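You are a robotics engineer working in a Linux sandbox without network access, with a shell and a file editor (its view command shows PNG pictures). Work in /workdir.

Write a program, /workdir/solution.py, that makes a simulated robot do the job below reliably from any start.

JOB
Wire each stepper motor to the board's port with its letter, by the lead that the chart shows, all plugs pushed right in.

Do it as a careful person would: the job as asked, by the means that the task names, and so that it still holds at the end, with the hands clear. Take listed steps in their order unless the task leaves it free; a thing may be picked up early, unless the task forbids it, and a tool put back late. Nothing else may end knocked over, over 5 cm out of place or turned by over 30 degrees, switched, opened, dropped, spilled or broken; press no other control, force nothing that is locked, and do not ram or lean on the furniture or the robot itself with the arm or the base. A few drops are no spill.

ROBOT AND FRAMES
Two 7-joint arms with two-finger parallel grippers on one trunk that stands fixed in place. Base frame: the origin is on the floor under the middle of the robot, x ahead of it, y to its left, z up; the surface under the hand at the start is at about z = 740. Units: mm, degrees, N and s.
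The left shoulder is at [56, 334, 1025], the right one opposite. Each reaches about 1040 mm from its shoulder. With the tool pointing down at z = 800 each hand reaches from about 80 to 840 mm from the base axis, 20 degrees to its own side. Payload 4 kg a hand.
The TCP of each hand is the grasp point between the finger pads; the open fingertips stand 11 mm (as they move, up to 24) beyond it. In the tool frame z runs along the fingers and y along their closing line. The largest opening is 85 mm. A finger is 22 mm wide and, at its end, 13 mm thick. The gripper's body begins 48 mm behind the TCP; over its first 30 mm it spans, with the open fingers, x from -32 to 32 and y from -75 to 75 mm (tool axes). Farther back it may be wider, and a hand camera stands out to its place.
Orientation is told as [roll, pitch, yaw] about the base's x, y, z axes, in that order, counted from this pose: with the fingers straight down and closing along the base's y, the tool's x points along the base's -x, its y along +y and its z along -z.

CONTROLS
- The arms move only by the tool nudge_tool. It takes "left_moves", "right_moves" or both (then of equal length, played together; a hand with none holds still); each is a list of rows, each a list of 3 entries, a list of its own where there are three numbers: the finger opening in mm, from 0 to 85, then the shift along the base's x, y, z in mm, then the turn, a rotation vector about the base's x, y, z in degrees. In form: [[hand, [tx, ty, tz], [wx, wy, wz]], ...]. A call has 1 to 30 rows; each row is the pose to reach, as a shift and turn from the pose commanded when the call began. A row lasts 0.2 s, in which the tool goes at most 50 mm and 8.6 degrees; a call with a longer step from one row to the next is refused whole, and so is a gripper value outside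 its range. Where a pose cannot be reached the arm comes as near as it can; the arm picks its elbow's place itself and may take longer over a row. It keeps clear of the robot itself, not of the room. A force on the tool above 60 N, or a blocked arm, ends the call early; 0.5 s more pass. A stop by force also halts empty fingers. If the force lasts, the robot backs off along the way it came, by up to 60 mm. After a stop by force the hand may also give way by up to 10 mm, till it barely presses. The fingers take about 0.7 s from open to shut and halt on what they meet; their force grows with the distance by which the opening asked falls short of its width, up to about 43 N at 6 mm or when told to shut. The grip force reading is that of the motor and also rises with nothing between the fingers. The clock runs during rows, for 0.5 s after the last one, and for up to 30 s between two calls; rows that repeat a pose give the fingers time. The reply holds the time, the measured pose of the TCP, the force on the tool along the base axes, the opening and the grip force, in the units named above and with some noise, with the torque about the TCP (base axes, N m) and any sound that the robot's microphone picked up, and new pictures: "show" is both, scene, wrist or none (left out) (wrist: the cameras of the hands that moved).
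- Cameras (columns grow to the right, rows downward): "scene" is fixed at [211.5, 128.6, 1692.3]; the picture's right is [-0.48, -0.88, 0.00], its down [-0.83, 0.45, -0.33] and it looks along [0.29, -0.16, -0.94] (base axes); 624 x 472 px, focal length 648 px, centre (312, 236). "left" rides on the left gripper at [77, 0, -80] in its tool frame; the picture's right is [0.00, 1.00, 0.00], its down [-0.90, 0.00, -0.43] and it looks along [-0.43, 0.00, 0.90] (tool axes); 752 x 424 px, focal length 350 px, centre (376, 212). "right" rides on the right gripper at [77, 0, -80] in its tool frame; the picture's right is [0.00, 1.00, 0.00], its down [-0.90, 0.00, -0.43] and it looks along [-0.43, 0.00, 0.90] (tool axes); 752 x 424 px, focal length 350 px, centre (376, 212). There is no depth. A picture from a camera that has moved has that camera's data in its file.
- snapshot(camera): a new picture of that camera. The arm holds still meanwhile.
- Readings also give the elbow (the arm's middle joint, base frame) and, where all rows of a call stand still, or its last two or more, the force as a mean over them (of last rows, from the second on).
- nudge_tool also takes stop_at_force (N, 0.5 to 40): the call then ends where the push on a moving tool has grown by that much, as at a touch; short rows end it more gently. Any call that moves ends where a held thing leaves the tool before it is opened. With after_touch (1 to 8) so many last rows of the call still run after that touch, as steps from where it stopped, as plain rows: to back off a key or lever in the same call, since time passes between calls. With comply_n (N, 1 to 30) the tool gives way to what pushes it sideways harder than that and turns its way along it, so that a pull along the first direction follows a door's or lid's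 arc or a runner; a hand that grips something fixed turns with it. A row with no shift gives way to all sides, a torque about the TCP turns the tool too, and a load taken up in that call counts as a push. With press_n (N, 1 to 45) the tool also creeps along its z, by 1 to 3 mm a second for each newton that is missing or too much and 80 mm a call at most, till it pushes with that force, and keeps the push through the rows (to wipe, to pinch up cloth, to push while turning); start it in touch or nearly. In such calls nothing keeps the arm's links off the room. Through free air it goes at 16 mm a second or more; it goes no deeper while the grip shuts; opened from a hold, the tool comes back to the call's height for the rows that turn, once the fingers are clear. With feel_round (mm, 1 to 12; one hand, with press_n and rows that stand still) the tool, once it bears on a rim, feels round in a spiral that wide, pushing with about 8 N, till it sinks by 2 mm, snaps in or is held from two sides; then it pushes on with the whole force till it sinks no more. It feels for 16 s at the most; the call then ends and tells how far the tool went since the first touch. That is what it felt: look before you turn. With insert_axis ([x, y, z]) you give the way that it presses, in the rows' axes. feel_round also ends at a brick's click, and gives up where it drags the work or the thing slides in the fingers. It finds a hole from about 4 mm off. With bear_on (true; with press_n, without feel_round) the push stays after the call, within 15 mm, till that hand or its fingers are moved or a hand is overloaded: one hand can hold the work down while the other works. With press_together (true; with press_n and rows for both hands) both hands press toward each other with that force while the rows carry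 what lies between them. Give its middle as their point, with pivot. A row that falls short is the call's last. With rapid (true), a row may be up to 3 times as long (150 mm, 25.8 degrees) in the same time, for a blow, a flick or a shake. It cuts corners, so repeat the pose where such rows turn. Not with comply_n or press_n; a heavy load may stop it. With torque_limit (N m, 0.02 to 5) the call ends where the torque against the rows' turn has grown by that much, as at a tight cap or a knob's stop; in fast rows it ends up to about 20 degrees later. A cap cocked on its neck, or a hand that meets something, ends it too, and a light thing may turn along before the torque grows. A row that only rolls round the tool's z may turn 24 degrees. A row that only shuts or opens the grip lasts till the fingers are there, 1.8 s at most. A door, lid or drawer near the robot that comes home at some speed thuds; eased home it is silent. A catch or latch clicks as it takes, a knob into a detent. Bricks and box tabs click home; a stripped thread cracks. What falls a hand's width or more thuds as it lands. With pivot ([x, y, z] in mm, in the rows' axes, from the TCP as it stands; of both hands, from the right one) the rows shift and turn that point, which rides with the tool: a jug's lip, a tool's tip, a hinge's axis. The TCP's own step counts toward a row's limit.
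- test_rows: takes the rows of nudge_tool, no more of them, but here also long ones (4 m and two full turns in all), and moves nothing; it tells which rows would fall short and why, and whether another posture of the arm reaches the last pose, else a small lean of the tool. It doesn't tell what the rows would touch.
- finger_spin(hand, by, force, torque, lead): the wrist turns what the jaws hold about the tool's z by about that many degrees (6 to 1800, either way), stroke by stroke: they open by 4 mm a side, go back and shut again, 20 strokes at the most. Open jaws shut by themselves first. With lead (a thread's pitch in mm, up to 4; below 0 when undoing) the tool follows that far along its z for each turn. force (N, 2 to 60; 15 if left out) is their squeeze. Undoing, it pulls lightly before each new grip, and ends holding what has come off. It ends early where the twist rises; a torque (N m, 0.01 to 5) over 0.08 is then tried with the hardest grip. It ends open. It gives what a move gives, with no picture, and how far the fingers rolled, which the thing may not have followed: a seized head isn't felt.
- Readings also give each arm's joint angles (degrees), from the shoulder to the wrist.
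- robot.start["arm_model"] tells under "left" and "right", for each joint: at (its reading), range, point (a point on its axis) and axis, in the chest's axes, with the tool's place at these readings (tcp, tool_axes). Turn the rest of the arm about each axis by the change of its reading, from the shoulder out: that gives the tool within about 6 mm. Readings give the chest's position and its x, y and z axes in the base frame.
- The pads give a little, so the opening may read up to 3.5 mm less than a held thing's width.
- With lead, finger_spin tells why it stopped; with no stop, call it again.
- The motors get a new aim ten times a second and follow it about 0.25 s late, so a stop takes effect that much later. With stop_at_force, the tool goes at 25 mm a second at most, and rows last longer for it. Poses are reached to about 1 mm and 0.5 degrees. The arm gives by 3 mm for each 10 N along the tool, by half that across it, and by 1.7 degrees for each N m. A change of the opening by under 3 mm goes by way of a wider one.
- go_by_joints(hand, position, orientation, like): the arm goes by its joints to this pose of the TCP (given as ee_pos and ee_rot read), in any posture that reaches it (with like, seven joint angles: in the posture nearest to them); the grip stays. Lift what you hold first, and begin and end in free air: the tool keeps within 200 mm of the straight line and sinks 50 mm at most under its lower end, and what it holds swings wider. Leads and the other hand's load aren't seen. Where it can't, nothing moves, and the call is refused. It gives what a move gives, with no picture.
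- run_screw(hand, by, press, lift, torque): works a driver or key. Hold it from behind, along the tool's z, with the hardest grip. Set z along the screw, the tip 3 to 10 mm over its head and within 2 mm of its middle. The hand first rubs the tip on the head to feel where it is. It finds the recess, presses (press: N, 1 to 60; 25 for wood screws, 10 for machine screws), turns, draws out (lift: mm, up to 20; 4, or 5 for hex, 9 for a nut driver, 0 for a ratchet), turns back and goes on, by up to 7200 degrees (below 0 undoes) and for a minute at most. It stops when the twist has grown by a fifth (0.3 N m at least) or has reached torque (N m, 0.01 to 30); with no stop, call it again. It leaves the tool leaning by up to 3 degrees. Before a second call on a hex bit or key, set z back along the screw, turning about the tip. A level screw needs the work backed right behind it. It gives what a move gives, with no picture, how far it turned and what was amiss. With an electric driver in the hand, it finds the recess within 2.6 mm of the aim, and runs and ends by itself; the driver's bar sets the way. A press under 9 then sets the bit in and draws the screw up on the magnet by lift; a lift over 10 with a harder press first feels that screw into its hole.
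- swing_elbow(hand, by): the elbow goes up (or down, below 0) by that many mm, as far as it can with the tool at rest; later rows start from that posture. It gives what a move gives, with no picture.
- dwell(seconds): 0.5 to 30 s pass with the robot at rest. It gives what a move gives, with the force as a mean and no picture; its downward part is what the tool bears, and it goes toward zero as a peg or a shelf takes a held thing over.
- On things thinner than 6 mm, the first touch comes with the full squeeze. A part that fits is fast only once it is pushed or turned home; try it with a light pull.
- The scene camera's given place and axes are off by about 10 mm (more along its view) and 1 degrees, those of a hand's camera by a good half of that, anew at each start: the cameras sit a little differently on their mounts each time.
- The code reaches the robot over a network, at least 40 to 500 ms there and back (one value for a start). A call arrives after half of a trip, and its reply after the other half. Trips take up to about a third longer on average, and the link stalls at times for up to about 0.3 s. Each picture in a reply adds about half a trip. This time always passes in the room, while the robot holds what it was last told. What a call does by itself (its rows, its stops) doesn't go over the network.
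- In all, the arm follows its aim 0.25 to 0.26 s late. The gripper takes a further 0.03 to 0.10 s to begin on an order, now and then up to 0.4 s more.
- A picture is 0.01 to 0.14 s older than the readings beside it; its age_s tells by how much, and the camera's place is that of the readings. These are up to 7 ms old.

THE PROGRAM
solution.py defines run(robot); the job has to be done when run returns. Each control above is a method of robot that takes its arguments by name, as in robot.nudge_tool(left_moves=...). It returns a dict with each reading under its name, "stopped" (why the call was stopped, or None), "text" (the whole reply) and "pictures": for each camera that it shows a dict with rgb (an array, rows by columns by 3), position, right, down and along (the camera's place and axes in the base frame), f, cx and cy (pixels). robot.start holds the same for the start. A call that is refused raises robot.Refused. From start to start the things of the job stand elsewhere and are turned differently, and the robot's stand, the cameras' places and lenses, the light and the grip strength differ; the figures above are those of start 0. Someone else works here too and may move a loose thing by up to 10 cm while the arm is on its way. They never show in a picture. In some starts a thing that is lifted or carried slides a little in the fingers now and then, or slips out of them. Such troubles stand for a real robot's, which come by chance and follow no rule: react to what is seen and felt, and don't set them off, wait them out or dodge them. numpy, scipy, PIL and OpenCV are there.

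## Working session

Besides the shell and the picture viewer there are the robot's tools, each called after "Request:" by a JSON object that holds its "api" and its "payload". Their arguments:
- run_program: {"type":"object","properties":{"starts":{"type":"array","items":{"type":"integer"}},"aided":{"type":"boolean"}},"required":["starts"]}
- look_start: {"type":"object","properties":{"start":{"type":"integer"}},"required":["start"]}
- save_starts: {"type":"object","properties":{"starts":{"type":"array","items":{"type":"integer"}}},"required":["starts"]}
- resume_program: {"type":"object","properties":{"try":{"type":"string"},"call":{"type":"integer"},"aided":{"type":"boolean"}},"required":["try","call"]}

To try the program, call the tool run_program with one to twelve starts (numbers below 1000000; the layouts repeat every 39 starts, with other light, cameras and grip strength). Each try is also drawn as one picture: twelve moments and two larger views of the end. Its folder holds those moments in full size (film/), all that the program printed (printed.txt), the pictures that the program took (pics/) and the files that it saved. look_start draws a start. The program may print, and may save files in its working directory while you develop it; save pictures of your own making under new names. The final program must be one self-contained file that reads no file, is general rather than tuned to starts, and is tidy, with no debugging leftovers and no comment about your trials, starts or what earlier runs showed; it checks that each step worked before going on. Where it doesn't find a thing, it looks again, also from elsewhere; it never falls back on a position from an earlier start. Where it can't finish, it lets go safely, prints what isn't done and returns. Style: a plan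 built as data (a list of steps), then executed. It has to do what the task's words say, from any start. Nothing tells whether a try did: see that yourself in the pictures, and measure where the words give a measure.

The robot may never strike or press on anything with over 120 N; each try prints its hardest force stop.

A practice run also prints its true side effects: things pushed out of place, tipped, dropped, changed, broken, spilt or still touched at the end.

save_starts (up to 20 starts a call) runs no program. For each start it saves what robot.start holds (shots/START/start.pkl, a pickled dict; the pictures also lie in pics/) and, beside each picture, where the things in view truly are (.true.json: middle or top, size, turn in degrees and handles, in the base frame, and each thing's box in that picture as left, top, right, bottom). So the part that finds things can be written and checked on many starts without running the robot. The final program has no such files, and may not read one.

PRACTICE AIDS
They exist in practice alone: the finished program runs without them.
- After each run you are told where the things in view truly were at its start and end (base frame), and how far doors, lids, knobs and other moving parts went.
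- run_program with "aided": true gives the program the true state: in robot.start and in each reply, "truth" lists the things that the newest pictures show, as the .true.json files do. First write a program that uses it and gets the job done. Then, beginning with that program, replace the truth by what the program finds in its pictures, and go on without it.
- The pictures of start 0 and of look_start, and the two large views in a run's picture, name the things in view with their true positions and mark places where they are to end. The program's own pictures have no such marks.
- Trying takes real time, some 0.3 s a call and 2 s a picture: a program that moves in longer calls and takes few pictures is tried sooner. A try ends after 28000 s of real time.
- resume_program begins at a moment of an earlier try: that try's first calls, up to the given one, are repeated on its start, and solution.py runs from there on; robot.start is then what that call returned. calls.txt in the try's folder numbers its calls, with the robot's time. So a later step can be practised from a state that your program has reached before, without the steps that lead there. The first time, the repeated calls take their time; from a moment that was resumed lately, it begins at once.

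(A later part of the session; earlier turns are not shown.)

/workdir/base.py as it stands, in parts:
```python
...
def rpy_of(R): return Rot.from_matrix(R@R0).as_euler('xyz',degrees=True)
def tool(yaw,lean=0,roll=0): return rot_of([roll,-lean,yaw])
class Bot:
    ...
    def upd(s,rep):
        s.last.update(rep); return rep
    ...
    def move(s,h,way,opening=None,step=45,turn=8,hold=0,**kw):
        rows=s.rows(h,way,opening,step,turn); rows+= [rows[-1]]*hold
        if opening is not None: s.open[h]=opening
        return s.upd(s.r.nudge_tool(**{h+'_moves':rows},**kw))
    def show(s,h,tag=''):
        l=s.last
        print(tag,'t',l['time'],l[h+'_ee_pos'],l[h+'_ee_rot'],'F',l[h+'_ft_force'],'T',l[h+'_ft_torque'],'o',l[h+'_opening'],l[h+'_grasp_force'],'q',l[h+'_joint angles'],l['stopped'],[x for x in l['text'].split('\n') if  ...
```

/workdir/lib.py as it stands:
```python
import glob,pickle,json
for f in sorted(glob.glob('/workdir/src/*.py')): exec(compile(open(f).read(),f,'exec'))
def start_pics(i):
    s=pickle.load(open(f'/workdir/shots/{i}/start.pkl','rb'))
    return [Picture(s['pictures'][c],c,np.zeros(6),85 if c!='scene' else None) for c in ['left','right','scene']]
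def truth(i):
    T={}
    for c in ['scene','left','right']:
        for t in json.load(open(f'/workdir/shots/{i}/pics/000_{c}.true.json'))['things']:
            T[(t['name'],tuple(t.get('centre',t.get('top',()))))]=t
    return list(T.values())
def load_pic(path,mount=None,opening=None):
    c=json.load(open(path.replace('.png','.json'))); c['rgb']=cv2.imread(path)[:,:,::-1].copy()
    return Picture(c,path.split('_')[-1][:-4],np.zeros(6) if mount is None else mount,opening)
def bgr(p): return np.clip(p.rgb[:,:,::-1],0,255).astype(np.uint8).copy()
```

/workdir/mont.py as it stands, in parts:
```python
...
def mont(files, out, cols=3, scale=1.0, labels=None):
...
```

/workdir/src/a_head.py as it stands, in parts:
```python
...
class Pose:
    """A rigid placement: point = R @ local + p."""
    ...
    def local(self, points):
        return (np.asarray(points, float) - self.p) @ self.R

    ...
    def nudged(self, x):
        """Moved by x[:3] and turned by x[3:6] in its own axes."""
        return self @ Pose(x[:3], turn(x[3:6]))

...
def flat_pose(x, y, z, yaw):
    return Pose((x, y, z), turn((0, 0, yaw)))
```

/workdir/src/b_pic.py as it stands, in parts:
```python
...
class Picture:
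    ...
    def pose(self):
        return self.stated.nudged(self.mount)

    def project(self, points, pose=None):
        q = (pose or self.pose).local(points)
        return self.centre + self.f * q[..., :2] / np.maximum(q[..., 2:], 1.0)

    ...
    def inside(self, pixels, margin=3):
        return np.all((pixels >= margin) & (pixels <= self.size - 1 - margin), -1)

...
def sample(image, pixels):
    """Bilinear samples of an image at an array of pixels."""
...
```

```bash
cd /workdir
cat base.py > solution.py; cat >> solution.py <<'E'
def run(robot):
    b=Bot(robot)
    O=np.array([575,122.3,740.]);a=np.radians(-45);u=np.array([np.cos(a),np.sin(a),0]);v=np.array([-np.sin(a),np.cos(a),0]);z=np.array([0,0,1.])
    W=lambda U,V,Z:O+U*u+V*v+Z*z
    b.move('right',[([350,-400,1080],tool(0))])
    h='left'
    for U,V,Z,lean,yaw,o in [(0,-60,240,0,45,85),(-140,-40,150,0,45,85),(-160,-70,100,20,45,30),(-196,-45,65,10,45,30),(-126,-45,65,0,45,30),(-19,-45,65,10,45,30),(0,-70,100,20,45,30),(0,-20,150,0,45,85),(100,-50,130,15,45,85),(-60,-40,170,0,100,85),(0,-40,170,0,0,85),(0,60,200,-20,45,85)]:
        b.move(h,[(W(U,V,Z),tool(yaw,lean))],hold=3,opening=o,show='wrist'); b.show(h)
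    def touch(R,o,start,tag):
        P=W(-190,-215,0)
        b.move(h,[(P+z*(start+25),R),(P+z*start,R)],opening=o,hold=2)
        b.move(h,[(P+z*(-5),R)],step=4,stop_at_force=2.5)
        b.upd(robot.dwell(seconds=0.6)); l=b.last
        print(tag,'o',l[h+'_opening'],'z-740',round(l[h+'_ee_pos'][2]-740,1),l[h+'_ee_rot'],l[h+'_mean force'],l[h+'_ft_torque'])
        b.move(h,[(P+z*(start+25),R)])
    b.move(h,[(W(-190,-215,200),tool(45))])
    for o in [85,50,30,20,15,4]: touch(tool(135),o,32,'vertical')
    for r in [10,20,35,50,65]: touch(tool(135,0,-r),22,50 if r<45 else 65,'roll %d'%r)
    for r in [10,20,30,40]: touch(tool(135,r),22,40 if r<35 else 50,'lean %d'%r)
    b.move(h,[(W(-100,-100,300),tool(45))])
    b.move(h,[([350,400,1080],tool(45))],opening=85)
    h='right'
    r=robot.go_by_joints(hand=h,position=W(0,-60,280).tolist(),orientation=rpy_of(tool(45)).tolist(),like=[0,45,-40,60,-150,-80,0]); b.upd(r); b.show(h); print(r['text'])
    for U,V,Z,lean,yaw,o in [(0,-60,240,0,45,85),(140,-60,150,15,45,85),(160,-70,100,20,45,30),(196,-45,65,15,45,30),(126,-45,65,15,45,30),(19,-45,65,10,45,30),(0,-70,100,20,45,30),(0,-20,150,5,45,85),(-100,-50,130,15,45,85),(-60,-60,170,0,90,85),(0,-60,170,0,-10,85),(150,-120,170,0,-45,85)]:
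        b.move(h,[(W(U,V,Z),tool(yaw,lean))],hold=3,opening=o,show='wrist'); b.show(h)
E
```

```text
(no output)
```

Request:
{"api": "run_program", "payload": {"starts": [0]}}

```text
start 0: the program ran to its end; ended at 195 s after 89 calls; force stops 0; side effects: none; picture: runs/005_start0/film.png
truly, at the start (base frame, mm): green motor lead middle [525.0, -69.0, 743.0]; green plug middle [421.0, 81.0, 746.0], turned 35.0 degrees; green plug middle [629.0, -219.0, 746.0], turned -145.0 degrees; red motor lead middle [574.0, -20.0, 743.0]; red plug middle [487.0, 140.0, 747.0], turned 30.0 degrees; red plug middle [659.0, -182.0, 746.0], turned -152.0 degrees; yellow motor lead middle [464.0, 40.0, 743.0]; yellow plug middle [338.0, 170.0, 746.0], turned 48.0 degrees; yellow plug middle [563.0, -112.0, 746.0], turned -154.0 degrees; blue motor lead middle [522.0, 89.0, 743.0]; blue plug middle [400.0, 224.0, 746.0], turned 42.0 degrees; blue plug middle [645.0, -46.0, 746.0], turned -138.0 degrees; wiring chart middle [746.0, 278.0, 873.0], turned -48.0 degrees
truly, at the end (base frame, mm): green motor lead middle [525.0, -69.0, 743.0]; green plug middle [421.0, 81.0, 746.0], turned 35.0 degrees; green plug middle [629.0, -219.0, 746.0], turned -145.0 degrees; red motor lead middle [574.0, -20.0, 743.0]; red plug middle [487.0, 140.0, 747.0], turned 30.0 degrees; red plug middle [659.0, -182.0, 746.0], turned -152.0 degrees; yellow motor lead middle [464.0, 40.0, 743.0]; yellow plug middle [338.0, 170.0, 746.0], turned 48.0 degrees; yellow plug middle [563.0, -112.0, 746.0], turned -154.0 degrees; blue motor lead middle [522.0, 89.0, 743.0]; blue plug middle [400.0, 224.0, 746.0], turned 42.0 degrees; blue plug middle [645.0, -46.0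, 746.0], turned -138.0 degrees; printed robot hand middle [818.0, -202.0, 818.0], turned -45.0 degrees; wiring chart middle [746.0, 278.0, 873.0], turned -48.0 degrees
170.0, -190.0]"]
 t 169.5 [632.9, -20.3, 889.2] [0.0, -14.9, 45.1] F [-0.5, -0.3, -0.3] T [0.0, -0.01, -0.03] o 85.1 0.0 q [2.0, 55.3, -54.0, 70.8, -133.5, -59.7, -10.5] None ["right joints allow a turn about the tool's z of: [190.0, -190.0]"]
 t 171.6 [637.4, -40.1, 839.4] [0.1, -20.1, 45.1] F [0.9, 0.0, 0.3] T [0.02, 0.03, 0.01] o 30.1 0.0 q [-3.0, 56.6, -51.7, 81.5, -128.2, -45.0, -14.3] None ["right joints allow a turn about the tool's z of: [190.0, -200.0]"]
 t 173.7 [682.9, -50.5, 804.6] [0.2, -15.1, 45.0] F [-0.5, 0.5, 0.2] T [-0.03, 0.01, 0.01] o 30.1 0.2 q [0.1, 64.7, -51.2, 66.6, -129.8, -54.4, -5.5] None ["right joints allow a turn about the tool's z of: [190.0, -190.0]"]
 t 175.8 [630.0, 0.8, 804.8] [-0.4, -14.8, 45.0] F [0.5, -0.3, 0.5] T [-0.01, 0.02, 0.0] o 30.1 0.1 q [5.7, 61.4, -49.1, 73.6, -128.3, -51.2, -16.1] None ["right joints allow a turn about the tool's z of: [180.0, -200.0]"]
 t 178.1 [555.2, 78.7, 805.6] [0.3, -10.2, 44.7] F [0.0, -0.1, -0.4] T [0.01, 0.01, -0.01] o 30.1 0.0 q [17.0, 60.9, -48.0, 72.0, -130.3, -56.7, -25.1] None ["right joints allow a turn about the tool's z of: [170.0, -210.0]"]
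 t 180.3 [526.7, 72.1, 840.3] [-0.1, -19.9, 45.1] F [0.9, -0.3, -0.5] T [0.02, -0.05, 0.01] o 30.1 0.1 q [13.7, 51.0, -46.7, 89.6, -124.3, -41.3, -36.8] None ["right joints allow a turn about the tool's z of: [170.0, -220.0]"]
 t 182.7 [563.8, 108.9, 889.8] [-0.2, -5.3, 45.2] F [-0.2, 0.0, 0.0] T [-0.06, -0.02, -0.02] o 85.2 0.1 q [25.7, 59.5, -44.7, 50.8, -140.7, -76.1, -14.2] None ["right joints allow a turn about the tool's z of: [170.0, -200.0]"]
 t 185.1 [469.0, 157.9, 872.9] [0.3, -14.6, 44.9] F [0.2, -1.0, -0.4] T [-0.01, 0.01, -0.01] o 85.2 0.2 q [28.9, 50.8, -43.3, 76.2, -135.8, -54.2, -34.9] None ["right joints allow a turn about the tool's z of: [160.0, -220.0]"]
 t 188.1 [486.7, 123.0, 909.1] [0.0, 0.0, 89.9] F [0.5, 0.0, -0.2] T [0.01, 0.02, -0.04] o 85.2 0.0 q [27.6, 58.8, -54.4, 54.5, -135.6, -84.0, 20.5] None ["right joints allow a turn about the tool's z of: [210.0, -160.0]"]
 t 192.3 [532.5, 79.7, 910.4] [-0.2, 0.0, -9.9] F [-0.5, -0.6, -0.4] T [0.0, -0.02, 0.03] o 85.2 0.1 q [27.1, 54.5, -37.1, 53.4, -150.0, -80.0, -66.4] None ["right joints allow a turn about the tool's z of: [120.0, -250.0]"]
 t 195.0 [597.8, -69.6, 911.0] [0.2, -0.3, -44.8] F [-0.4, 0.4, -0.7] T [-0.02, 0.03, -0.01] o 85.2 0.1 q [12.2, 48.8, -30.7, 62.8, -156.2, -73.9, -85.2] None ["right joints allow a turn about the tool's z of: [100.0, -280.0]"]
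```

```bash
cd /workdir; d=$(ls -d runs/* | tail -1); echo $d; cut -c1-200 $d/printed.txt | grep -v "^left_\|^chest\|^right_"; ls $d/pics/*.png | xargs -n1 basename | tr '\n' ' '
```

```text
runs/005_start0
 t 7.2 [532.1, 81.5, 978.1] [0.1, 0.1, 45.0] F [-1.0, -0.4, 0.1] T [0.01, 0.04, 0.02] o 85.3 0.1 q [12.9, 36.4, -27.3, 71.9, 16.3, 75.6, 95.4] None ["left joints allow a turn about the tool's z of: [1
 t 9.7 [448.4, 193.1, 891.0] [0.1, 0.1, 45.0] F [-0.5, -0.7, -0.1] T [-0.02, 0.0, 0.0] o 85.3 0.0 q [-0.6, 27.7, -27.9, 105.7, 16.3, 50.7, 100.0] None ["left joints allow a turn about the tool's z of:
 t 12.1 [412.0, 183.1, 841.8] [0.0, -20.2, 44.9] F [-0.3, -0.8, -0.2] T [0.0, -0.03, 0.02] o 29.6 0.0 q [37.0, 27.0, -2.1, 121.4, 38.2, 35.6, 64.0] None ["left joints allow a turn about the tool's z o
 t 14.2 [402.9, 227.6, 803.8] [-0.4, -10.1, 45.0] F [0.9, 0.4, 0.0] T [-0.01, 0.02, 0.01] o 29.6 0.0 q [18.5, 29.1, -7.8, 126.3, 33.0, 24.6, 79.7] None ["left joints allow a turn about the tool's z of
 t 16.2 [452.3, 181.0, 805.1] [0.4, 0.1, 44.8] F [0.5, 0.7, -1.5] T [0.02, -0.01, -0.03] o 29.6 0.1 q [6.0, 37.0, -21.3, 109.2, 20.9, 38.1, 95.1] None ["left joints allow a turn about the tool's z of:
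 t 18.5 [531.3, 106.9, 803.6] [-0.4, -9.8, 45.4] F [0.5, -0.2, -0.6] T [-0.02, -0.02, 0.0] o 29.6 0.1 q [23.4, 43.6, -12.0, 92.7, 25.7, 44.6, 84.2] None ["left joints allow a turn about the tool's z o
 t 20.6 [525.5, 71.1, 841.0] [0.4, -20.1, 44.8] F [0.9, 0.5, -0.6] T [0.01, 0.01, -0.01] o 29.6 0.1 q [36.6, 42.0, -6.3, 89.4, 31.4, 52.2, 73.6] None ["left joints allow a turn about the tool's z of: 
 t 23.0 [561.3, 107.9, 891.6] [-0.3, -0.3, 44.9] F [-0.1, 0.1, 0.0] T [0.0, -0.02, 0.0] o 85.1 0.0 q [13.2, 41.5, -19.4, 77.8, 14.6, 62.8, 100.5] None ["left joints allow a turn about the tool's z of:
 t 25.3 [608.9, 15.6, 869.8] [0.0, -14.7, 45.1] F [0.2, -0.5, 0.2] T [0.0, 0.03, -0.01] o 85.1 0.0 q [31.8, 51.6, -11.0, 61.4, 25.2, 67.9, 86.6] None ["left joints allow a turn about the tool's z of: 
 t 28.6 [506.7, 136.9, 908.3] [0.2, -0.1, 100.1] F [0.0, 0.2, 0.5] T [-0.01, 0.01, 0.01] o 85.1 0.1 q [18.8, 31.9, -6.9, 90.0, 4.3, 58.5, 52.9] None ["left joints allow a turn about the tool's z of: [
 t 32.9 [547.8, 95.1, 910.6] [0.0, 0.0, -0.1] F [0.4, 0.3, 0.0] T [0.02, 0.04, 0.03] o 85.1 0.1 q [8.7, 41.9, -31.3, 77.0, 22.2, 67.1, 138.1] None ["left joints allow a turn about the tool's z of: [60
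 t 36.0 [616.1, 164.4, 939.7] [-0.2, 20.2, 45.0] F [-0.2, 0.6, -0.6] T [0.03, -0.02, 0.02] o 85.1 0.1 q [-1.5, 53.8, -26.6, 48.6, 3.4, 90.5, 117.9] None ["left joints allow a turn about the tool's z o
vertical o 85.1 z-740 10.9 [0.1, 0.0, 135.2] [-0.22, 0.33, 0.55] [0.01, 0.02, 0.04]
vertical o 50.7 z-740 21.1 [-0.3, -0.1, 134.7] [-0.03, -0.33, 0.24] [-0.02, 0.03, -0.03]
vertical o 30.3 z-740 23.6 [-0.3, 0.0, 134.7] [-0.08, 0.2, 0.25] [-0.03, 0.02, 0.02]
vertical o 20.2 z-740 24.0 [-0.1, 0.0, 135.0] [0.22, -0.01, 0.31] [0.02, -0.04, 0.0]
vertical o 15.1 z-740 24.4 [0.2, 0.0, 135.0] [0.05, -0.14, 0.15] [0.01, 0.04, 0.0]
vertical o 4.3 z-740 24.3 [-0.3, -0.1, 135.0] [0.13, 0.13, 0.22] [0.03, 0.04, -0.01]
roll 10 o 22.5 z-740 27.0 [-10.0, 0.0, 135.1] [0.27, 0.39, 0.96] [-0.01, 0.05, -0.03]
roll 20 o 22.5 z-740 29.5 [-19.8, -0.3, 134.9] [-0.19, 0.16, 0.48] [0.03, -0.01, -0.01]
roll 35 o 22.5 z-740 31.3 [-35.4, 0.0, 135.2] [0.3, 0.26, 0.95] [0.0, -0.02, 0.0]
roll 50 o 22.5 z-740 31.7 [-50.0, -0.3, 134.8] [0.59, 0.03, 0.91] [-0.02, -0.01, -0.01]
roll 65 o 22.5 z-740 39.6 [-65.1, 0.0, 134.8] [-0.08, -0.13, 0.25] [-0.03, 0.04, -0.02]
lean 10 o 22.5 z-740 25.4 [-0.1, -9.9, 135.0] [0.05, -0.09, 0.17] [0.02, 0.03, 0.05]
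lean 20 o 22.5 z-740 26.6 [0.3, -20.0, 134.9] [0.27, -0.04, -0.03] [0.0, 0.03, 0.02]
lean 30 o 22.5 z-740 26.4 [0.1, -30.2, 134.9] [0.0, 0.33, 0.19] [-0.04, 0.02, -0.01]
lean 40 o 22.5 z-740 25.6 [-0.3, -39.9, 135.2] [0.22, -0.04, 0.1] [-0.03, 0.03, 0.01]
 t 165.3 [532.1, 80.1, 1020.3] [0.2, -0.2, 45.2] F [-0.5, 0.6, -0.6] T [0.01, 0.05, 0.02] o 85.1 0.1 q [27.1, 54.5, -53.2, 37.3, -138.7, -99.3, -11.5] None []
time: 165.3
 t 167.0 [534.1, 81.9, 978.7] [-0.3, 0.2, 44.7] F [0.4, 0.1, 0.0] T [-0.03, -0.03, -0.02] o 85.1 0.2 q [25.7, 56.1, -53.0, 43.3, -138.2, -93.9, -14.2] None ["right joints allow a turn about the tool's
 t 169.5 [632.9, -20.3, 889.2] [0.0, -14.9, 45.1] F [-0.5, -0.3, -0.3] T [0.0, -0.01, -0.03] o 85.1 0.0 q [2.0, 55.3, -54.0, 70.8, -133.5, -59.7, -10.5] None ["right joints allow a turn about the tool
 t 171.6 [637.4, -40.1, 839.4] [0.1, -20.1, 45.1] F [0.9, 0.0, 0.3] T [0.02, 0.03, 0.01] o 30.1 0.0 q [-3.0, 56.6, -51.7, 81.5, -128.2, -45.0, -14.3] None ["right joints allow a turn about the tool's 
 t 173.7 [682.9, -50.5, 804.6] [0.2, -15.1, 45.0] F [-0.5, 0.5, 0.2] T [-0.03, 0.01, 0.01] o 30.1 0.2 q [0.1, 64.7, -51.2, 66.6, -129.8, -54.4, -5.5] None ["right joints allow a turn about the tool's 
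 t 175.8 [630.0, 0.8, 804.8] [-0.4, -14.8, 45.0] F [0.5, -0.3, 0.5] T [-0.01, 0.02, 0.0] o 30.1 0.1 q [5.7, 61.4, -49.1, 73.6, -128.3, -51.2, -16.1] None ["right joints allow a turn about the tool's z
 t 178.1 [555.2, 78.7, 805.6] [0.3, -10.2, 44.7] F [0.0, -0.1, -0.4] T [0.01, 0.01, -0.01] o 30.1 0.0 q [17.0, 60.9, -48.0, 72.0, -130.3, -56.7, -25.1] None ["right joints allow a turn about the tool'
 t 180.3 [526.7, 72.1, 840.3] [-0.1, -19.9, 45.1] F [0.9, -0.3, -0.5] T [0.02, -0.05, 0.01] o 30.1 0.1 q [13.7, 51.0, -46.7, 89.6, -124.3, -41.3, -36.8] None ["right joints allow a turn about the tool
 t 182.7 [563.8, 108.9, 889.8] [-0.2, -5.3, 45.2] F [-0.2, 0.0, 0.0] T [-0.06, -0.02, -0.02] o 85.2 0.1 q [25.7, 59.5, -44.7, 50.8, -140.7, -76.1, -14.2] None ["right joints allow a turn about the too
 t 185.1 [469.0, 157.9, 872.9] [0.3, -14.6, 44.9] F [0.2, -1.0, -0.4] T [-0.01, 0.01, -0.01] o 85.2 0.2 q [28.9, 50.8, -43.3, 76.2, -135.8, -54.2, -34.9] None ["right joints allow a turn about the too
 t 188.1 [486.7, 123.0, 909.1] [0.0, 0.0, 89.9] F [0.5, 0.0, -0.2] T [0.01, 0.02, -0.04] o 85.2 0.0 q [27.6, 58.8, -54.4, 54.5, -135.6, -84.0, 20.5] None ["right joints allow a turn about the tool's z
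 t 192.3 [532.5, 79.7, 910.4] [-0.2, 0.0, -9.9] F [-0.5, -0.6, -0.4] T [0.0, -0.02, 0.03] o 85.2 0.1 q [27.1, 54.5, -37.1, 53.4, -150.0, -80.0, -66.4] None ["right joints allow a turn about the tool's
 t 195.0 [597.8, -69.6, 911.0] [0.2, -0.3, -44.8] F [-0.4, 0.4, -0.7] T [-0.02, 0.03, -0.01] o 85.2 0.1 q [12.2, 48.8, -30.7, 62.8, -156.2, -73.9, -85.2] None ["right joints allow a turn about the too
000_left.png 000_right.png 000_scene.png 002_left.png 004_left.png 005_left.png 006_left.png 008_left.png 009_left.png 010_left.png 012_left.png 013_left.png 014_left.png 016_left.png 017_left.png 101_right.png 102_right.png 103_right.png 104_right.png 105_right.png 107_right.png 108_right.png 109_right.png 110_right.png 111_right.png 113_right.png 114_right.png 
```

```bash
cd /workdir
cat > src/c_model.py <<'E'
# ---------------------------------------------------------------- models of the things, and fitting them to edges

SHADES = {
    "white": (215, 215, 205), "slot": (35, 38, 45), "wood": (185, 145, 90), "orange": (190, 80, 25),
    "steel": (170, 172, 178), "black": (30, 30, 30), "circuit": (35, 85, 60), "bench": (135, 140, 142),
    "label": (215, 215, 215),
    "red": (195, 55, 50), "green": (65, 160, 75), "blue": (50, 100, 185), "yellow": (225, 200, 50),
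}


class Model:
    """Boxes (low corner, high corner, material, whether their edges are fitted) in a thing's own frame."""

    def __init__(self, boxes, spacing):
        self.low = np.array([b[0] for b in boxes], float)
        self.high = np.array([b[1] for b in boxes], float)
        self.shade = np.array([SHADES[b[2]] for b in boxes], float)
        points, tangents, owners = [], [], []
        for index, (low, high, _, fitted) in enumerate(boxes):
            for axis in range(3) if fitted else ():
                length = high[axis] - low[axis]
                if length < 3.0:
                    continue
                count = int(np.clip(length / spacing, 3, 24))
                for corner in itertools.product(*[(low[k], high[k]) if k != axis else (0.0,) for k in range(3)]):
                    for share in np.linspace(0.18, 0.82, count) if length < 60 else np.linspace(0.04, 0.96, count):
                        point = np.array(corner, float)
                        point[axis] = low[axis] + share * length
                        points.append(point)
                        tangents.append(np.eye(3)[axis])
                        owners.append(index)
        self.points, self.tangents, self.owners = np.array(points), np.array(tangents), np.array(owners)

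    def cast(self, eye, rays):
        """For each ray: how far it goes, the box that it meets (-1 for none) and the axis of the face."""
        inverse = 1.0 / np.where(abs(rays) < 1e-9, 1e-9, rays)[:, None]
        a, b = (self.low - eye) * inverse, (self.high - eye) * inverse
        enter = np.minimum(a, b)
        near = enter.max(-1)
        near = np.where((near < np.maximum(a, b).min(-1)) & (near > 0), near, np.inf)
        box, row = near.argmin(1), np.arange(len(rays))
        return near[row, box], np.where(np.isfinite(near[row, box]), box, -1), enter[row, box].argmax(-1)


def block(x, half_x, y0, y1, z0, z1, material, fitted=False):
    return (x - half_x, y0, z0), (x + half_x, y1, z1), material, fitted


MOTOR_X = (-195.0, -125.0, 125.0, 195.0)
PORT_X = (-57.0, -19.0, 19.0, 57.0)
DIM = dict(m1=125., m2=195., p1=19., p2=57., sw=10.7, sz0=32.5, sz1=49.7, sd=14.5, hw=6.5, hz0=37.5, hz1=44.5,
           pz0=32.5, pz1=49.7, pd=14.5, py=0., phz0=37.5, phz1=44.5,
           kw=240., ky0=0., ky1=97., kz=14., ow=24., oy0=8.5, oy1=56., oz=32., cw=81., cy0=2.5, cy1=85., cz=32.5,
           lw=10., ly=0., lz0=15., lz1=31., mw=21., my0=12., my1=54., mz=76., stw=75.)


def rig_boxes(d):
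    boxes = [block(0, 900, -400, 400, -20, 0, "bench"),
             block(0, d['kw'], d['ky0'], d['ky1'], 0, d['kz'], "wood", True),
             block(0, d['cw'], d['cy0'], d['cy1'], d['cz'] - 1.6, d['cz'], "circuit", True),
             block(0, d['stw'], d['ly'], d['ly'] + 3, d['kz'], d['lz1'] + 0.7, "black")]
    for x in (-d['m2'], -d['m1'], d['m1'], d['m2']):
        mid = (d['my0'] + d['my1']) / 2
        boxes += [block(x, d['ow'], d['oy0'], d['oy1'], d['kz'], d['oz'], "orange", True),
                  block(x, d['mw'], d['my0'], d['my1'], d['oz'], d['oz'] + 9, "steel"),
                  block(x, d['mw'], d['my0'], d['my1'], d['oz'] + 9, d['mz'] - 9, "black"),
                  block(x, d['mw'], d['my0'], d['my1'], d['mz'] - 9, d['mz'], "steel", True),
                  block(x, 8, mid - 8, mid + 8, d['mz'], 96, "steel"),
                  block(x, 10, d['my0'] - 0.1, d['my0'], d['sz1'], d['mz'] - 8, "label"),
                  block(x, d['sw'], 0, d['sd'], d['sz0'], d['sz1'], "white", True),
                  block(x, d['hw'], -0.02, 0, d['hz0'], d['hz1'], "slot", True)]
    for x in (-d['p2'], -d['p1'], d['p1'], d['p2']):
        boxes += [block(x, d['sw'], d['py'], d['pd'], d['pz0'], d['pz1'], "white", True),
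                  block(x, d['hw'], d['py'] - 0.02, d['py'], d['phz0'], d['phz1'], "slot", True),
                  block(x, d['lw'], d['ly'] - 0.02, d['ly'], d['lz0'], d['lz1'], "label", True),
                  block(x, 8, 26, 44, d['cz'], 46, "black")]
    return boxes


def finger_reach(opening):
    """How far the fingertips stand beyond the TCP."""
    return float(np.interp(opening, (0, 15, 20, 30, 40, 50, 70, 85), (24.3, 24.3, 24.1, 23.6, 22.6, 21.1, 16.4, 11.0)))


CAMERA_IN_TOOL = Pose((77, 0, -80), Rotation.from_matrix([[0, -0.902, -0.431], [1, 0, 0], [0, -0.431, 0.902]]).as_matrix())


def hidden_by_hand(picture, pixels, held=False):
    """Which pixels the fingers, and a plug and lead between them, may cover."""
    if picture.opening is None:
        return np.zeros(len(pixels), bool)
    half, tip = picture.opening / 2, finger_reach(picture.opening)
    boxes = []
    for side in (-1, 1):
        for x, y0, y1, z0, z1 in ((13, -2, 13, tip - 42, tip + 3), (20, -8, 38, -90, tip - 36)):
            ys = sorted((side * (half + y0), side * (half + y1)))
            boxes.append(((-x, ys[0], z0), (x, ys[1], z1), "black", False))
    if held:
        boxes.append(((-30, -half - 1, tip - 20), (30, half + 1, tip + 8), "black", False))
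    camera = CAMERA_IN_TOOL.nudged(picture.mount)
    rays = picture.rays(pixels) @ picture.pose.R @ camera.R.T
    return Model(boxes, 1).cast(camera.p, rays)[1] >= 0


def match_edges(picture, model, pose, reach, held=False, by_hand=True):
    """Finds the model's visible edges in a picture, within `reach` pixels of where the pose puts them.

    Returns the model's points, the edges' normals in the picture and the pixels found.
    """
    view = pose.inverse() @ picture.pose
    pixels = picture.project(model.points, view)
    keep = picture.inside(pixels, reach + 4) & (view.local(model.points)[:, 2] > 30)
    points, pixels, owners = model.points[keep], pixels[keep], model.owners[keep]
    along = picture.project(points + model.tangents[keep], view) - pixels
    normals = along[:, ::-1] * (1, -1) / np.maximum(np.linalg.norm(along, axis=1, keepdims=True), 1e-6)
    keep = model.cast(view.p, points - view.p)[0] > 0.997
    shades, faces = [], []
    for offset in (-1.0, 1.0, -2.5, 2.5):
        _, box, axis = model.cast(view.p, picture.rays(pixels + offset * normals) @ pose.R)
        light = np.where(abs(pose.R[2, axis]) > 0.7, 1.0, 0.55)
        shades.append(np.where(box[:, None] >= 0, model.shade[box] * light[:, None], 0.8 * np.array(SHADES["bench"])))
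        faces.append(np.where(box >= 0, box * 3 + axis, -1))
    keep &= (faces[0] == faces[2]) & (faces[1] == faces[3]) & ((faces[0] // 3 == owners) | (faces[1] // 3 == owners))
    step = shades[1] - shades[0]
    keep &= np.linalg.norm(step, axis=1) > 55
    if by_hand:
        for offset in (-reach, reach):
            keep &= ~hidden_by_hand(picture, pixels + offset * normals, held)
    points, pixels, normals, step = points[keep], pixels[keep], normals[keep], step[keep]
    offsets = np.arange(-reach - 1.0, reach + 1.01, 0.5)
    line = pixels[:, None] + offsets[:, None] * normals[:, None]
    profile = sum(sample(picture.smooth, line + s * normals[:, None, ::-1] * (1, -1)) for s in (-1, 0, 1)) / 3
    change = profile[:, 2:] - profile[:, :-2]
    size = np.linalg.norm(step, axis=1)
    slope = np.einsum("nkc,nc->nk", change, step / size[:, None])
    slope -= 0.5 * np.sqrt(np.maximum(np.square(change).sum(-1) - slope ** 2, 0))
    peaks = (slope[:, 1:-1] >= slope[:, :-2]) & (slope[:, 1:-1] > slope[:, 2:])
    nearness = np.exp(-0.5 * (offsets[2:-2] / (1.2 * reach)) ** 2)
    best, row = (slope[:, 1:-1] * peaks * nearness).argmax(1), np.arange(len(points))
    a, b, c = slope[row, best], slope[row, best + 1], slope[row, best + 2]
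    shift = offsets[best + 2] + 0.25 * (a - c) / np.minimum(a - 2 * b + c, -1e-6)
    good = peaks[row, best] & (b > np.maximum(0.06 * size, 5.0))
    match_edges.index = np.flatnonzero(picture.inside(picture.project(model.points, view), reach + 4) & (view.local(model.points)[:, 2] > 30))[keep][good]
    return points[good], normals[good], (pixels + shift[:, None] * normals)[good], len(points)


E
cat > fitdims.py <<'E'
from lib import *
import sys,time
d='runs/005_start0/pics/'
L=sorted(glob.glob(d+'*left.png'))[1:];Rr=sorted(glob.glob(d+'*right.png'))[1:]
ops=[85,85,30,30,30,30,30,85,85,85,85,85]
mount={'left':np.array([1.6,0.7,-12.8,0.17,-1,-.24]),'right':np.zeros(6)}
P=[load_pic(f,mount['left'],o) for f,o in zip(L,ops)]+[load_pic(f,mount['right'],o) for f,o in zip(Rr,ops)]
rigx=np.array([575.1,122.3,740,-44.86])
keys=list(DIM); dim=np.array([DIM[k] for k in keys])
def fit(P,reach,free,scale):
    global rigx,dim
    M=Model(rig_boxes(dict(zip(keys,dim))),3.0)
    J=[]
    if free:
        for k in range(len(keys)):
            dd=dim.copy();dd[k]+=1e-4;J.append((Model(rig_boxes(dict(zip(keys,dd))),3.0).points-M.points)/1e-4 if len(Model(rig_boxes(dict(zip(keys,dd))),3.0).points)==len(M.points) else np.zeros_like(M.points))
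        J=np.stack(J,-1)
    obs=[]
    for p in P:
        pts,n,px,tot=match_edges(p,M,flat_pose(*rigx),reach); obs.append((p,pts,n,px,J[match_edges.index] if free else None,tot))
    def res(x,split=False):
        mount['left'][:]=x[4:10];mount['right'][:]=x[10:16];rig=flat_pose(*x[:4]);r=[]
        for p,pts,n,px,j,_ in obs:
            q=pts+j@x[16:] if free else pts
            r.append(((p.project(rig(q))-px)*n).sum(1))
        if split: return r
        return np.concatenate(r+[[(x[2]-740)*5],x[4:16]/np.tile([6,6,6,.6,.6,.6],2)*.3,x[16:]*.2])
    x0=np.r_[rigx,mount['left'],mount['right'],np.zeros(len(keys) if free else 0)]
    s=least_squares(res,x0,loss='cauchy',f_scale=scale,max_nfev=12)
    r=res(s.x,True);rigx=s.x[:4]
    if free: dim=dim+s.x[16:]
    print(reach,rigx.round(2),mount['left'].round(2),mount['right'].round(2),' '.join('%.2f'%np.median(abs(a)) for a in r if len(a)))
    return obs,r
if __name__=='__main__':
    for reach in (8,5,3): fit(P[:12],reach,False,1.5)
    for reach in (14,14,10,8,5): fit(P[:12]+[P[12],P[19],P[21],P[22]],reach,False,2)
    for reach in (6,4,3,3,2,2): obs,r=fit(P,reach,True,.6)
    print({k:round(v,2) for k,v in zip(keys,dim.tolist())})
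    ims=[]
    for (p,pts,n,px,j,tot),e in zip(obs,r):
        im=cv2.resize(bgr(p),None,fx=2,fy=2)
        for q,a in zip(px,e): cv2.circle(im,tuple(np.round(q*2+.5).astype(int)),1,(0,255,0) if abs(a)<.5 else (0,255,255) if abs(a)<1 else (255,0,255),-1)
        ims.append(im)
    from mont import mont
    mont([ims[k][380:] for k in (1,3,5,14,15,19)],'v/a.png',1,0.9)
E
sed -i 's/        self.points, self.tangents, self.owners = np.array(points), np.array(tangents), np.array(owners)/        self.points, self.tangents, self.owners = np.array(points), np.array(tangents), np.array(owners)/' src/c_model.py; time python3 fitdims.py
```

```text
8 [573.83 122.18 739.34 -44.96] [  1.81  -1.55 -11.58  -0.17  -1.    -0.15] [0. 0. 0. 0. 0. 0.] 0.90 0.91 1.20 1.99 0.77 1.03 0.94 0.97 1.00 1.29 1.15 0.70
5 [573.88 122.22 739.26 -44.96] [  1.79  -1.59 -11.44  -0.19  -1.    -0.15] [0. 0. 0. 0. 0. 0.] 0.84 0.76 1.20 1.75 0.74 1.03 0.97 0.96 0.87 1.23 1.11 0.64
3 [573.97 122.26 739.49 -44.98] [  1.68  -1.32 -11.6   -0.17  -1.    -0.13] [0. 0. 0. 0. 0. 0.] 0.70 0.64 0.88 1.23 0.59 1.02 0.86 0.63 0.76 1.00 0.84 0.63
14 [574.51 122.38 739.42 -44.94] [  1.64  -0.5  -11.44  -0.04  -1.02  -0.15] [-0.96 -1.93  0.02 -0.59  0.29  0.39] 1.09 1.10 1.54 2.91 1.20 1.31 1.30 1.47 1.66 1.57 1.24 0.79 1.10 1.28 1.90 1.23
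14 [574.5  122.39 739.54 -44.94] [  1.68  -0.39 -11.56  -0.03  -1.03  -0.15] [-0.88 -1.98 -0.14 -0.61  0.29  0.39] 1.12 1.11 1.56 2.92 1.19 1.37 1.32 1.45 1.64 1.79 1.25 0.79 1.02 1.33 1.73 1.28
10 [574.43 122.29 739.4  -44.96] [  1.63  -0.83 -11.43  -0.11  -1.03  -0.14] [-0.96 -2.08  0.01 -0.62  0.3   0.4 ] 1.00 0.97 1.42 1.97 0.76 1.14 1.10 1.05 1.17 1.39 1.16 0.75 0.97 1.20 1.55 1.12
8 [574.41 122.27 739.42 -44.95] [  1.61  -0.94 -11.45  -0.12  -1.02  -0.15] [-0.93 -2.23  0.03 -0.66  0.3   0.39] 0.94 0.93 1.29 1.89 0.73 1.12 0.96 1.02 0.98 1.36 1.12 0.68 0.95 1.16 1.10 1.11
5 [574.43 122.32 739.41 -44.94] [  1.65  -0.91 -11.42  -0.12  -1.03  -0.15] [-0.97 -2.17  0.1  -0.65  0.31  0.38] 0.84 0.79 1.21 1.78 0.74 1.03 0.95 1.01 0.83 1.21 1.08 0.65 0.90 1.10 0.83 1.07
6 [574.48 122.31 739.63 -44.95] [  1.07  -0.43 -10.88  -0.05  -0.95  -0.18] [-1.1  -1.79  0.99 -0.59  0.32  0.38] 0.30 0.29 0.21 0.34 0.24 0.37 0.41 0.29 0.37 0.60 0.62 0.41 0.29 0.31 0.32 0.33 0.18 0.26 0.28 0.20 0.27 0.39 0.36 0.46
4 [574.5  122.33 741.84 -44.95] [  1.06  -0.34 -10.84  -0.04  -0.95  -0.18] [-1.1  -1.67  1.03 -0.57  0.32  0.39] 0.27 0.26 0.23 0.30 0.17 0.30 0.23 0.24 0.26 0.54 0.57 0.37 0.29 0.28 0.23 0.16 0.20 0.29 0.24 0.20 0.25 0.33 0.30 0.37
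3 [574.53 122.32 741.97 -44.95] [  1.03  -0.19 -10.79   0.    -0.95  -0.18] [-1.1  -1.55  1.1  -0.53  0.31  0.39] 0.27 0.24 0.21 0.30 0.21 0.30 0.23 0.18 0.27 0.53 0.56 0.37 0.23 0.25 0.23 0.24 0.19 0.29 0.24 0.17 0.22 0.30 0.24 0.35
3 [574.52 122.33 741.97 -44.95] [ 1.050e+00 -2.200e-01 -1.075e+01 -1.000e-02 -9.500e-01 -1.800e-01] [-1.1  -1.54  1.12 -0.53  0.31  0.39] 0.28 0.25 0.21 0.30 0.24 0.30 0.23 0.19 0.28 0.48 0.55 0.39 0.21 0.26 0.22 0.23 0.20 0.27 0.24 0.18 0.23 0.30 0.24 0.34
2 [574.54 122.32 741.98 -44.96] [ 1.010e+00 -2.100e-01 -1.076e+01 -1.000e-02 -9.400e-01 -1.800e-01] [-1.11 -1.54  1.11 -0.53  0.31  0.4 ] 0.27 0.24 0.21 0.29 0.22 0.30 0.18 0.19 0.27 0.50 0.56 0.38 0.20 0.25 0.24 0.21 0.20 0.28 0.23 0.18 0.21 0.29 0.23 0.31
2 [574.54 122.32 741.98 -44.95] [  1.02  -0.19 -10.75   0.    -0.94  -0.18] [-1.1  -1.53  1.12 -0.53  0.31  0.4 ] 0.26 0.25 0.21 0.28 0.21 0.30 0.20 0.19 0.27 0.50 0.57 0.37 0.18 0.25 0.22 0.21 0.21 0.28 0.20 0.18 0.22 0.29 0.23 0.32
{'m1': 124.94, 'm2': 195.02, 'p1': 18.0, 'p2': 53.96, 'sw': 10.54, 'sz0': 29.63, 'sz1': 47.02, 'sd': 14.58, 'hw': 6.39, 'hz0': 35.61, 'hz1': 41.88, 'pz0': 30.12, 'pz1': 47.65, 'pd': 15.28, 'py': -0.05, 'phz0': 35.64, 'phz1': 41.88, 'kw': 239.38, 'ky0': -1.18, 'ky1': 98.25, 'kz': 11.05, 'ow': 24.51, 'oy0': 10.25, 'oy1': 57.29, 'oz': 28.94, 'cw': 79.87, 'cy0': 3.23, 'cy1': 88.06, 'cz': 29.83, 'lw': 10.24, 'ly': -0.04, 'lz0': 10.31, 'lz1': 31.56, 'mw': 20.71, 'my0': 12.15, 'my1': 53.76, 'mz': 72.63, 'stw': 75.0}
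real	1m2.256s
user	1m7.885s
sys	0m7.537s
```

View /workdir/v/a.png

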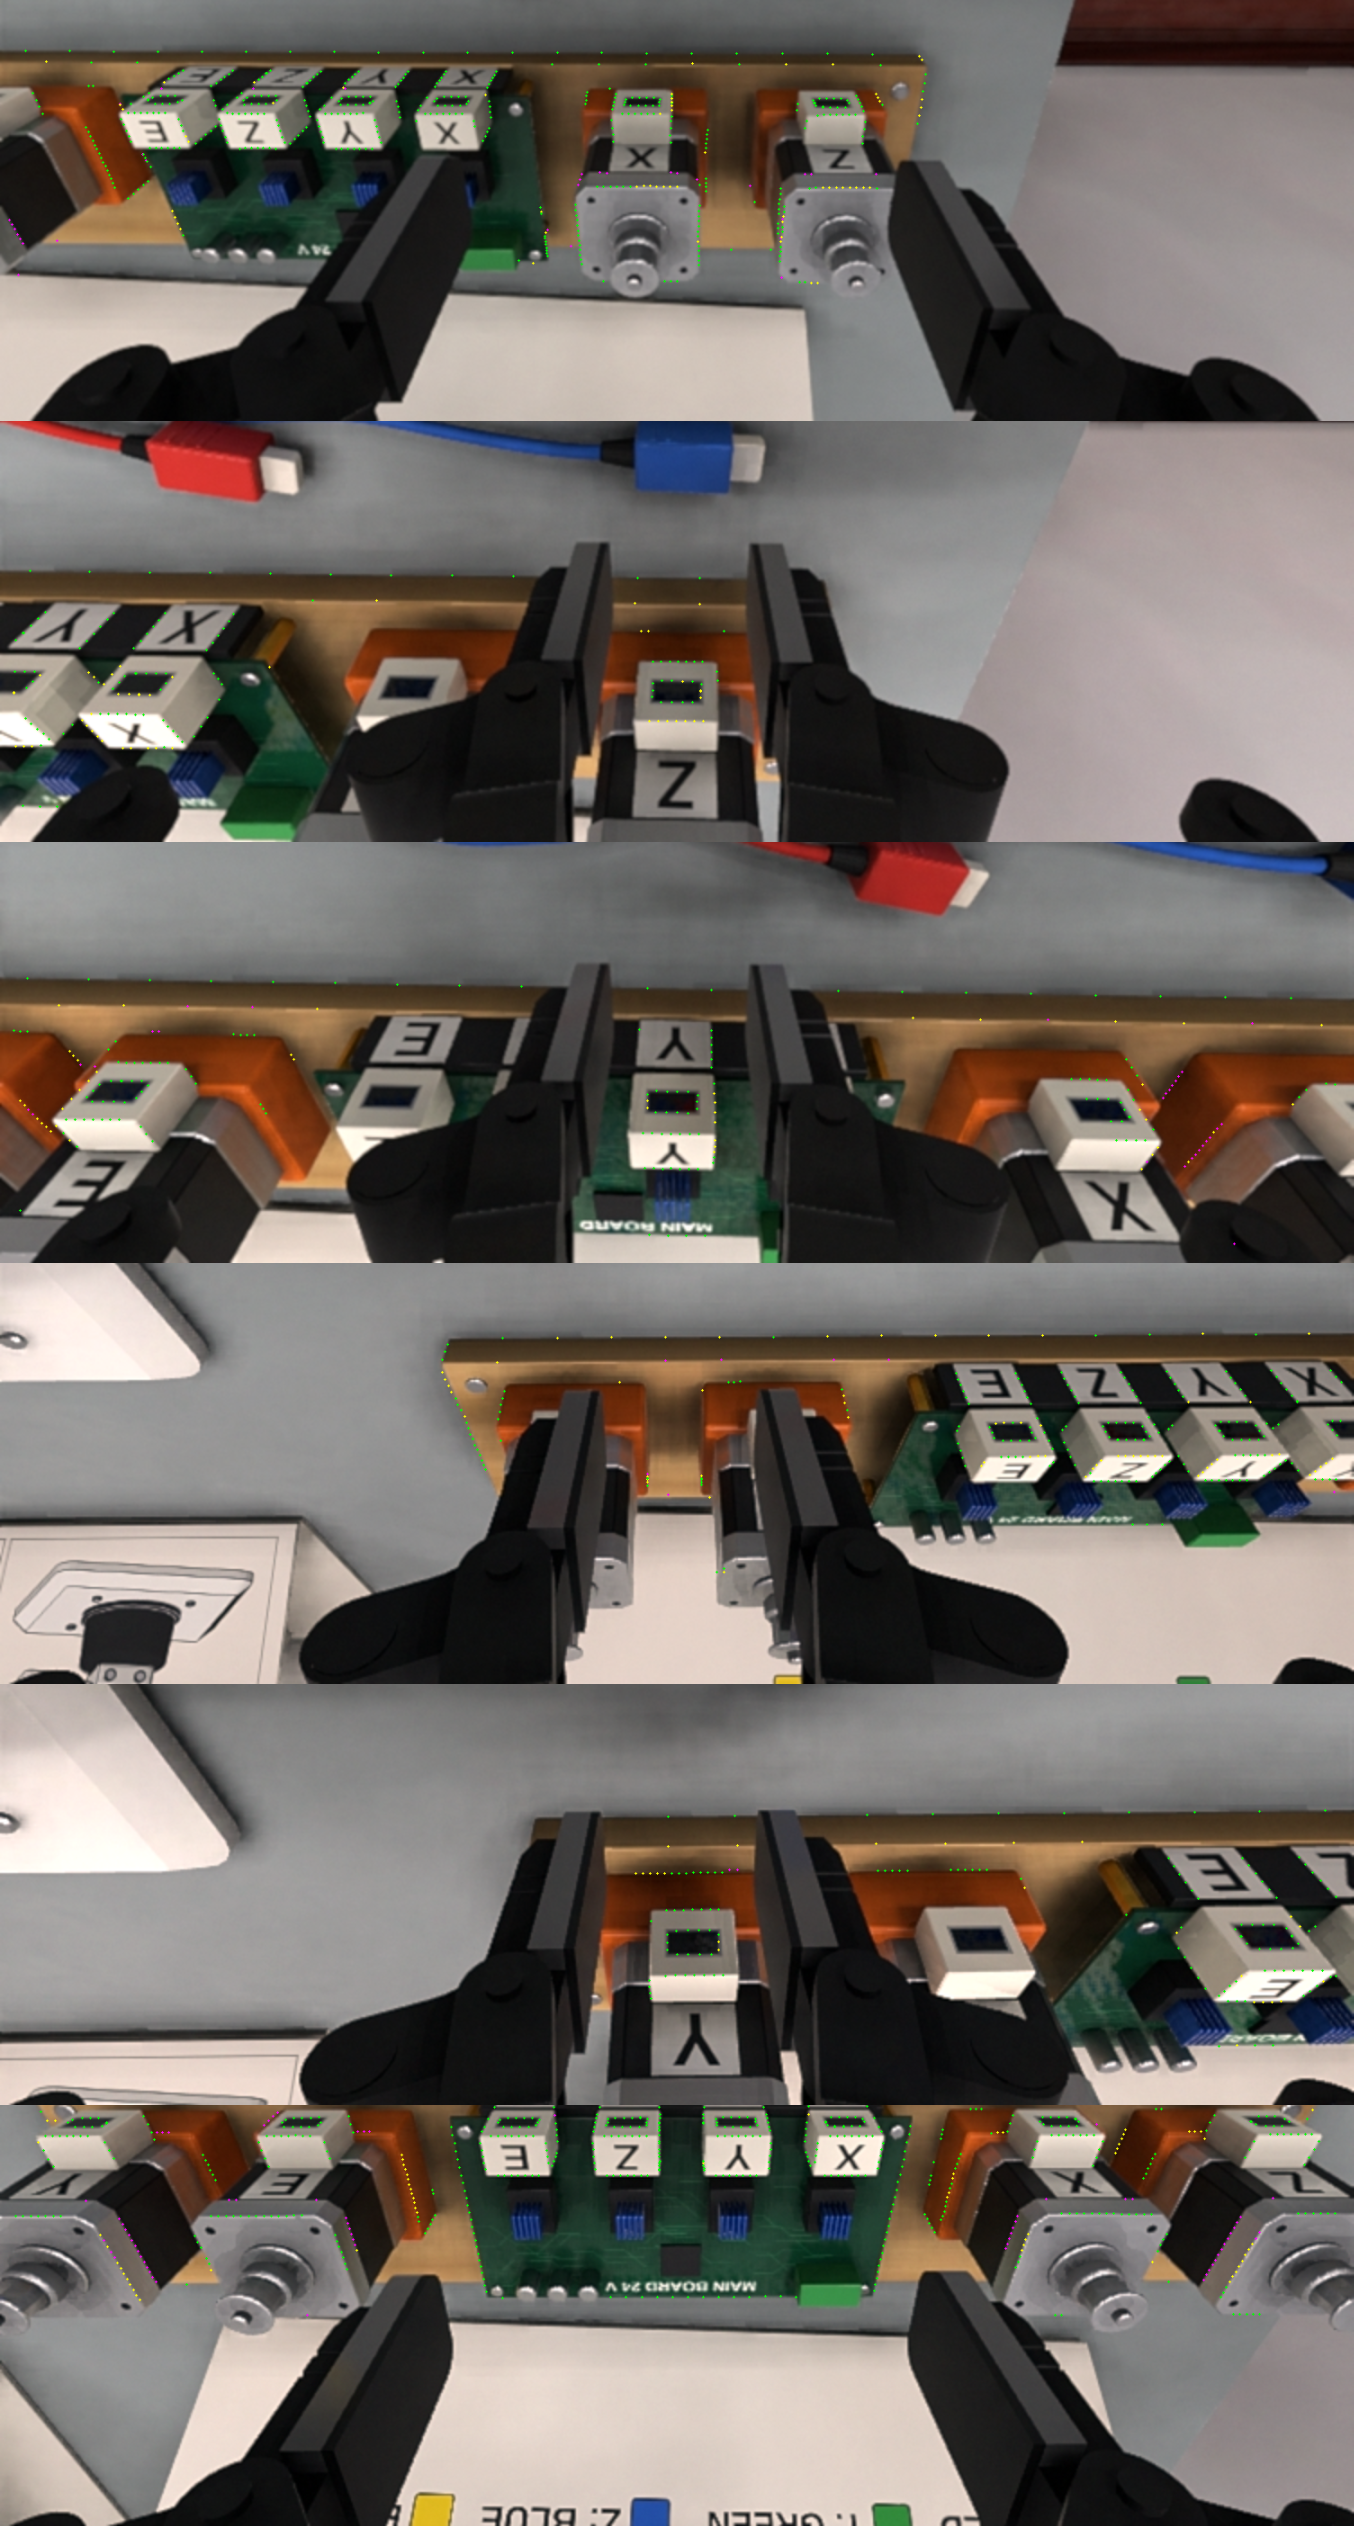

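```bash
cd /workdir
cat > fitplug.py <<'E'
from lib import *
d='runs/005_start0/pics/'
L=sorted(glob.glob(d+'*left.png'))[1:];Rr=sorted(glob.glob(d+'*right.png'))[1:]
ops=[85,85,30,30,30,30,30,85,85,85,85,85]
mount={'left':np.array([1.02,-.19,-10.75,0,-.94,-.18]),'right':np.array([-1.1,-1.53,1.12,-.53,.31,.4])}
P=[load_pic(f,mount['left'],o) for f,o in zip(L,ops)]+[load_pic(f,mount['right'],o) for f,o in zip(Rr,ops)]
def boxes(d,col):
    L,W,H,tl,tw,th=d
    return [((-L,-W,-H),(L,W,H),col,True),((L,-tw,-th),(L+tl,tw,th),'white',True),((-L-9,-3.2,-3.2),(-L,3.2,3.2),'black',False),((-L-40,-2,-2),(-L-9,2,2),col,False)]
for t in truth(0):
    if 'plug' not in t['name']: continue
    col=t['name'].split()[0]; pose=flat_pose(*t['centre'][:2],746.5,t['yaw']+90); dim=np.array([12,7.5,6.5,8,5.5,2.3])
    for reach in (4,3,2,2,2):
        M=Model(boxes(dim,col),1.5); J=np.stack([(Model(boxes(dim+1e-5*e,col),1.5).points-M.points)/1e-5 if len(Model(boxes(dim+1e-5*e,col),1.5).points)==len(M.points) else 0*M.points for e in np.eye(6)],-1)
        obs=[]
        for p in P:
            if not p.inside(p.project(pose.p),30) or np.linalg.norm(p.pose.p-pose.p)>260: continue
            pts,n,px,tot=match_edges(p,M,pose,reach); obs.append((p,pts,n,px,J[match_edges.index]))
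        if len(obs)<2: break
        def res(x):
            q=pose.nudged(x); return np.concatenate([((p.project(q(pts+j@x[6:]))-px)*n).sum(1) for p,pts,n,px,j in obs]+[x[6:]*.3,x[3:6]*.05])
        s=least_squares(res,np.zeros(12),loss='cauchy',f_scale=.6); pose=pose.nudged(s.x); dim=dim+s.x[6:]
    else: print(col,t['centre'],t['yaw']+90,len(obs),pose.p.round(2),Rotation.from_matrix(pose.R).as_euler('xyz',degrees=True).round(1),dim.round(2),np.median(abs(s.fun)).round(2))
E
python3 fitplug.py
```

```text
red [487.0, 140.0, 747.0] 120.0 13 [486.74 140.67 745.76] [ -2.7   2.4 120.1] [11.72  7.19  8.1   8.17  5.48  3.86] 0.3
blue [400.0, 224.0, 746.0] 132.0 5 [399.4  224.66 747.49] [ -1.8   0.6 131.9] [11.7   7.22  6.01  8.25  5.56  2.35] 0.25
blue [645.0, -46.0, 746.0] -48.0 6 [645.65 -45.99 747.02] [  2.8  -0.9 -47.2] [11.65  7.15  6.22  8.19  5.49  1.9 ] 0.28
```

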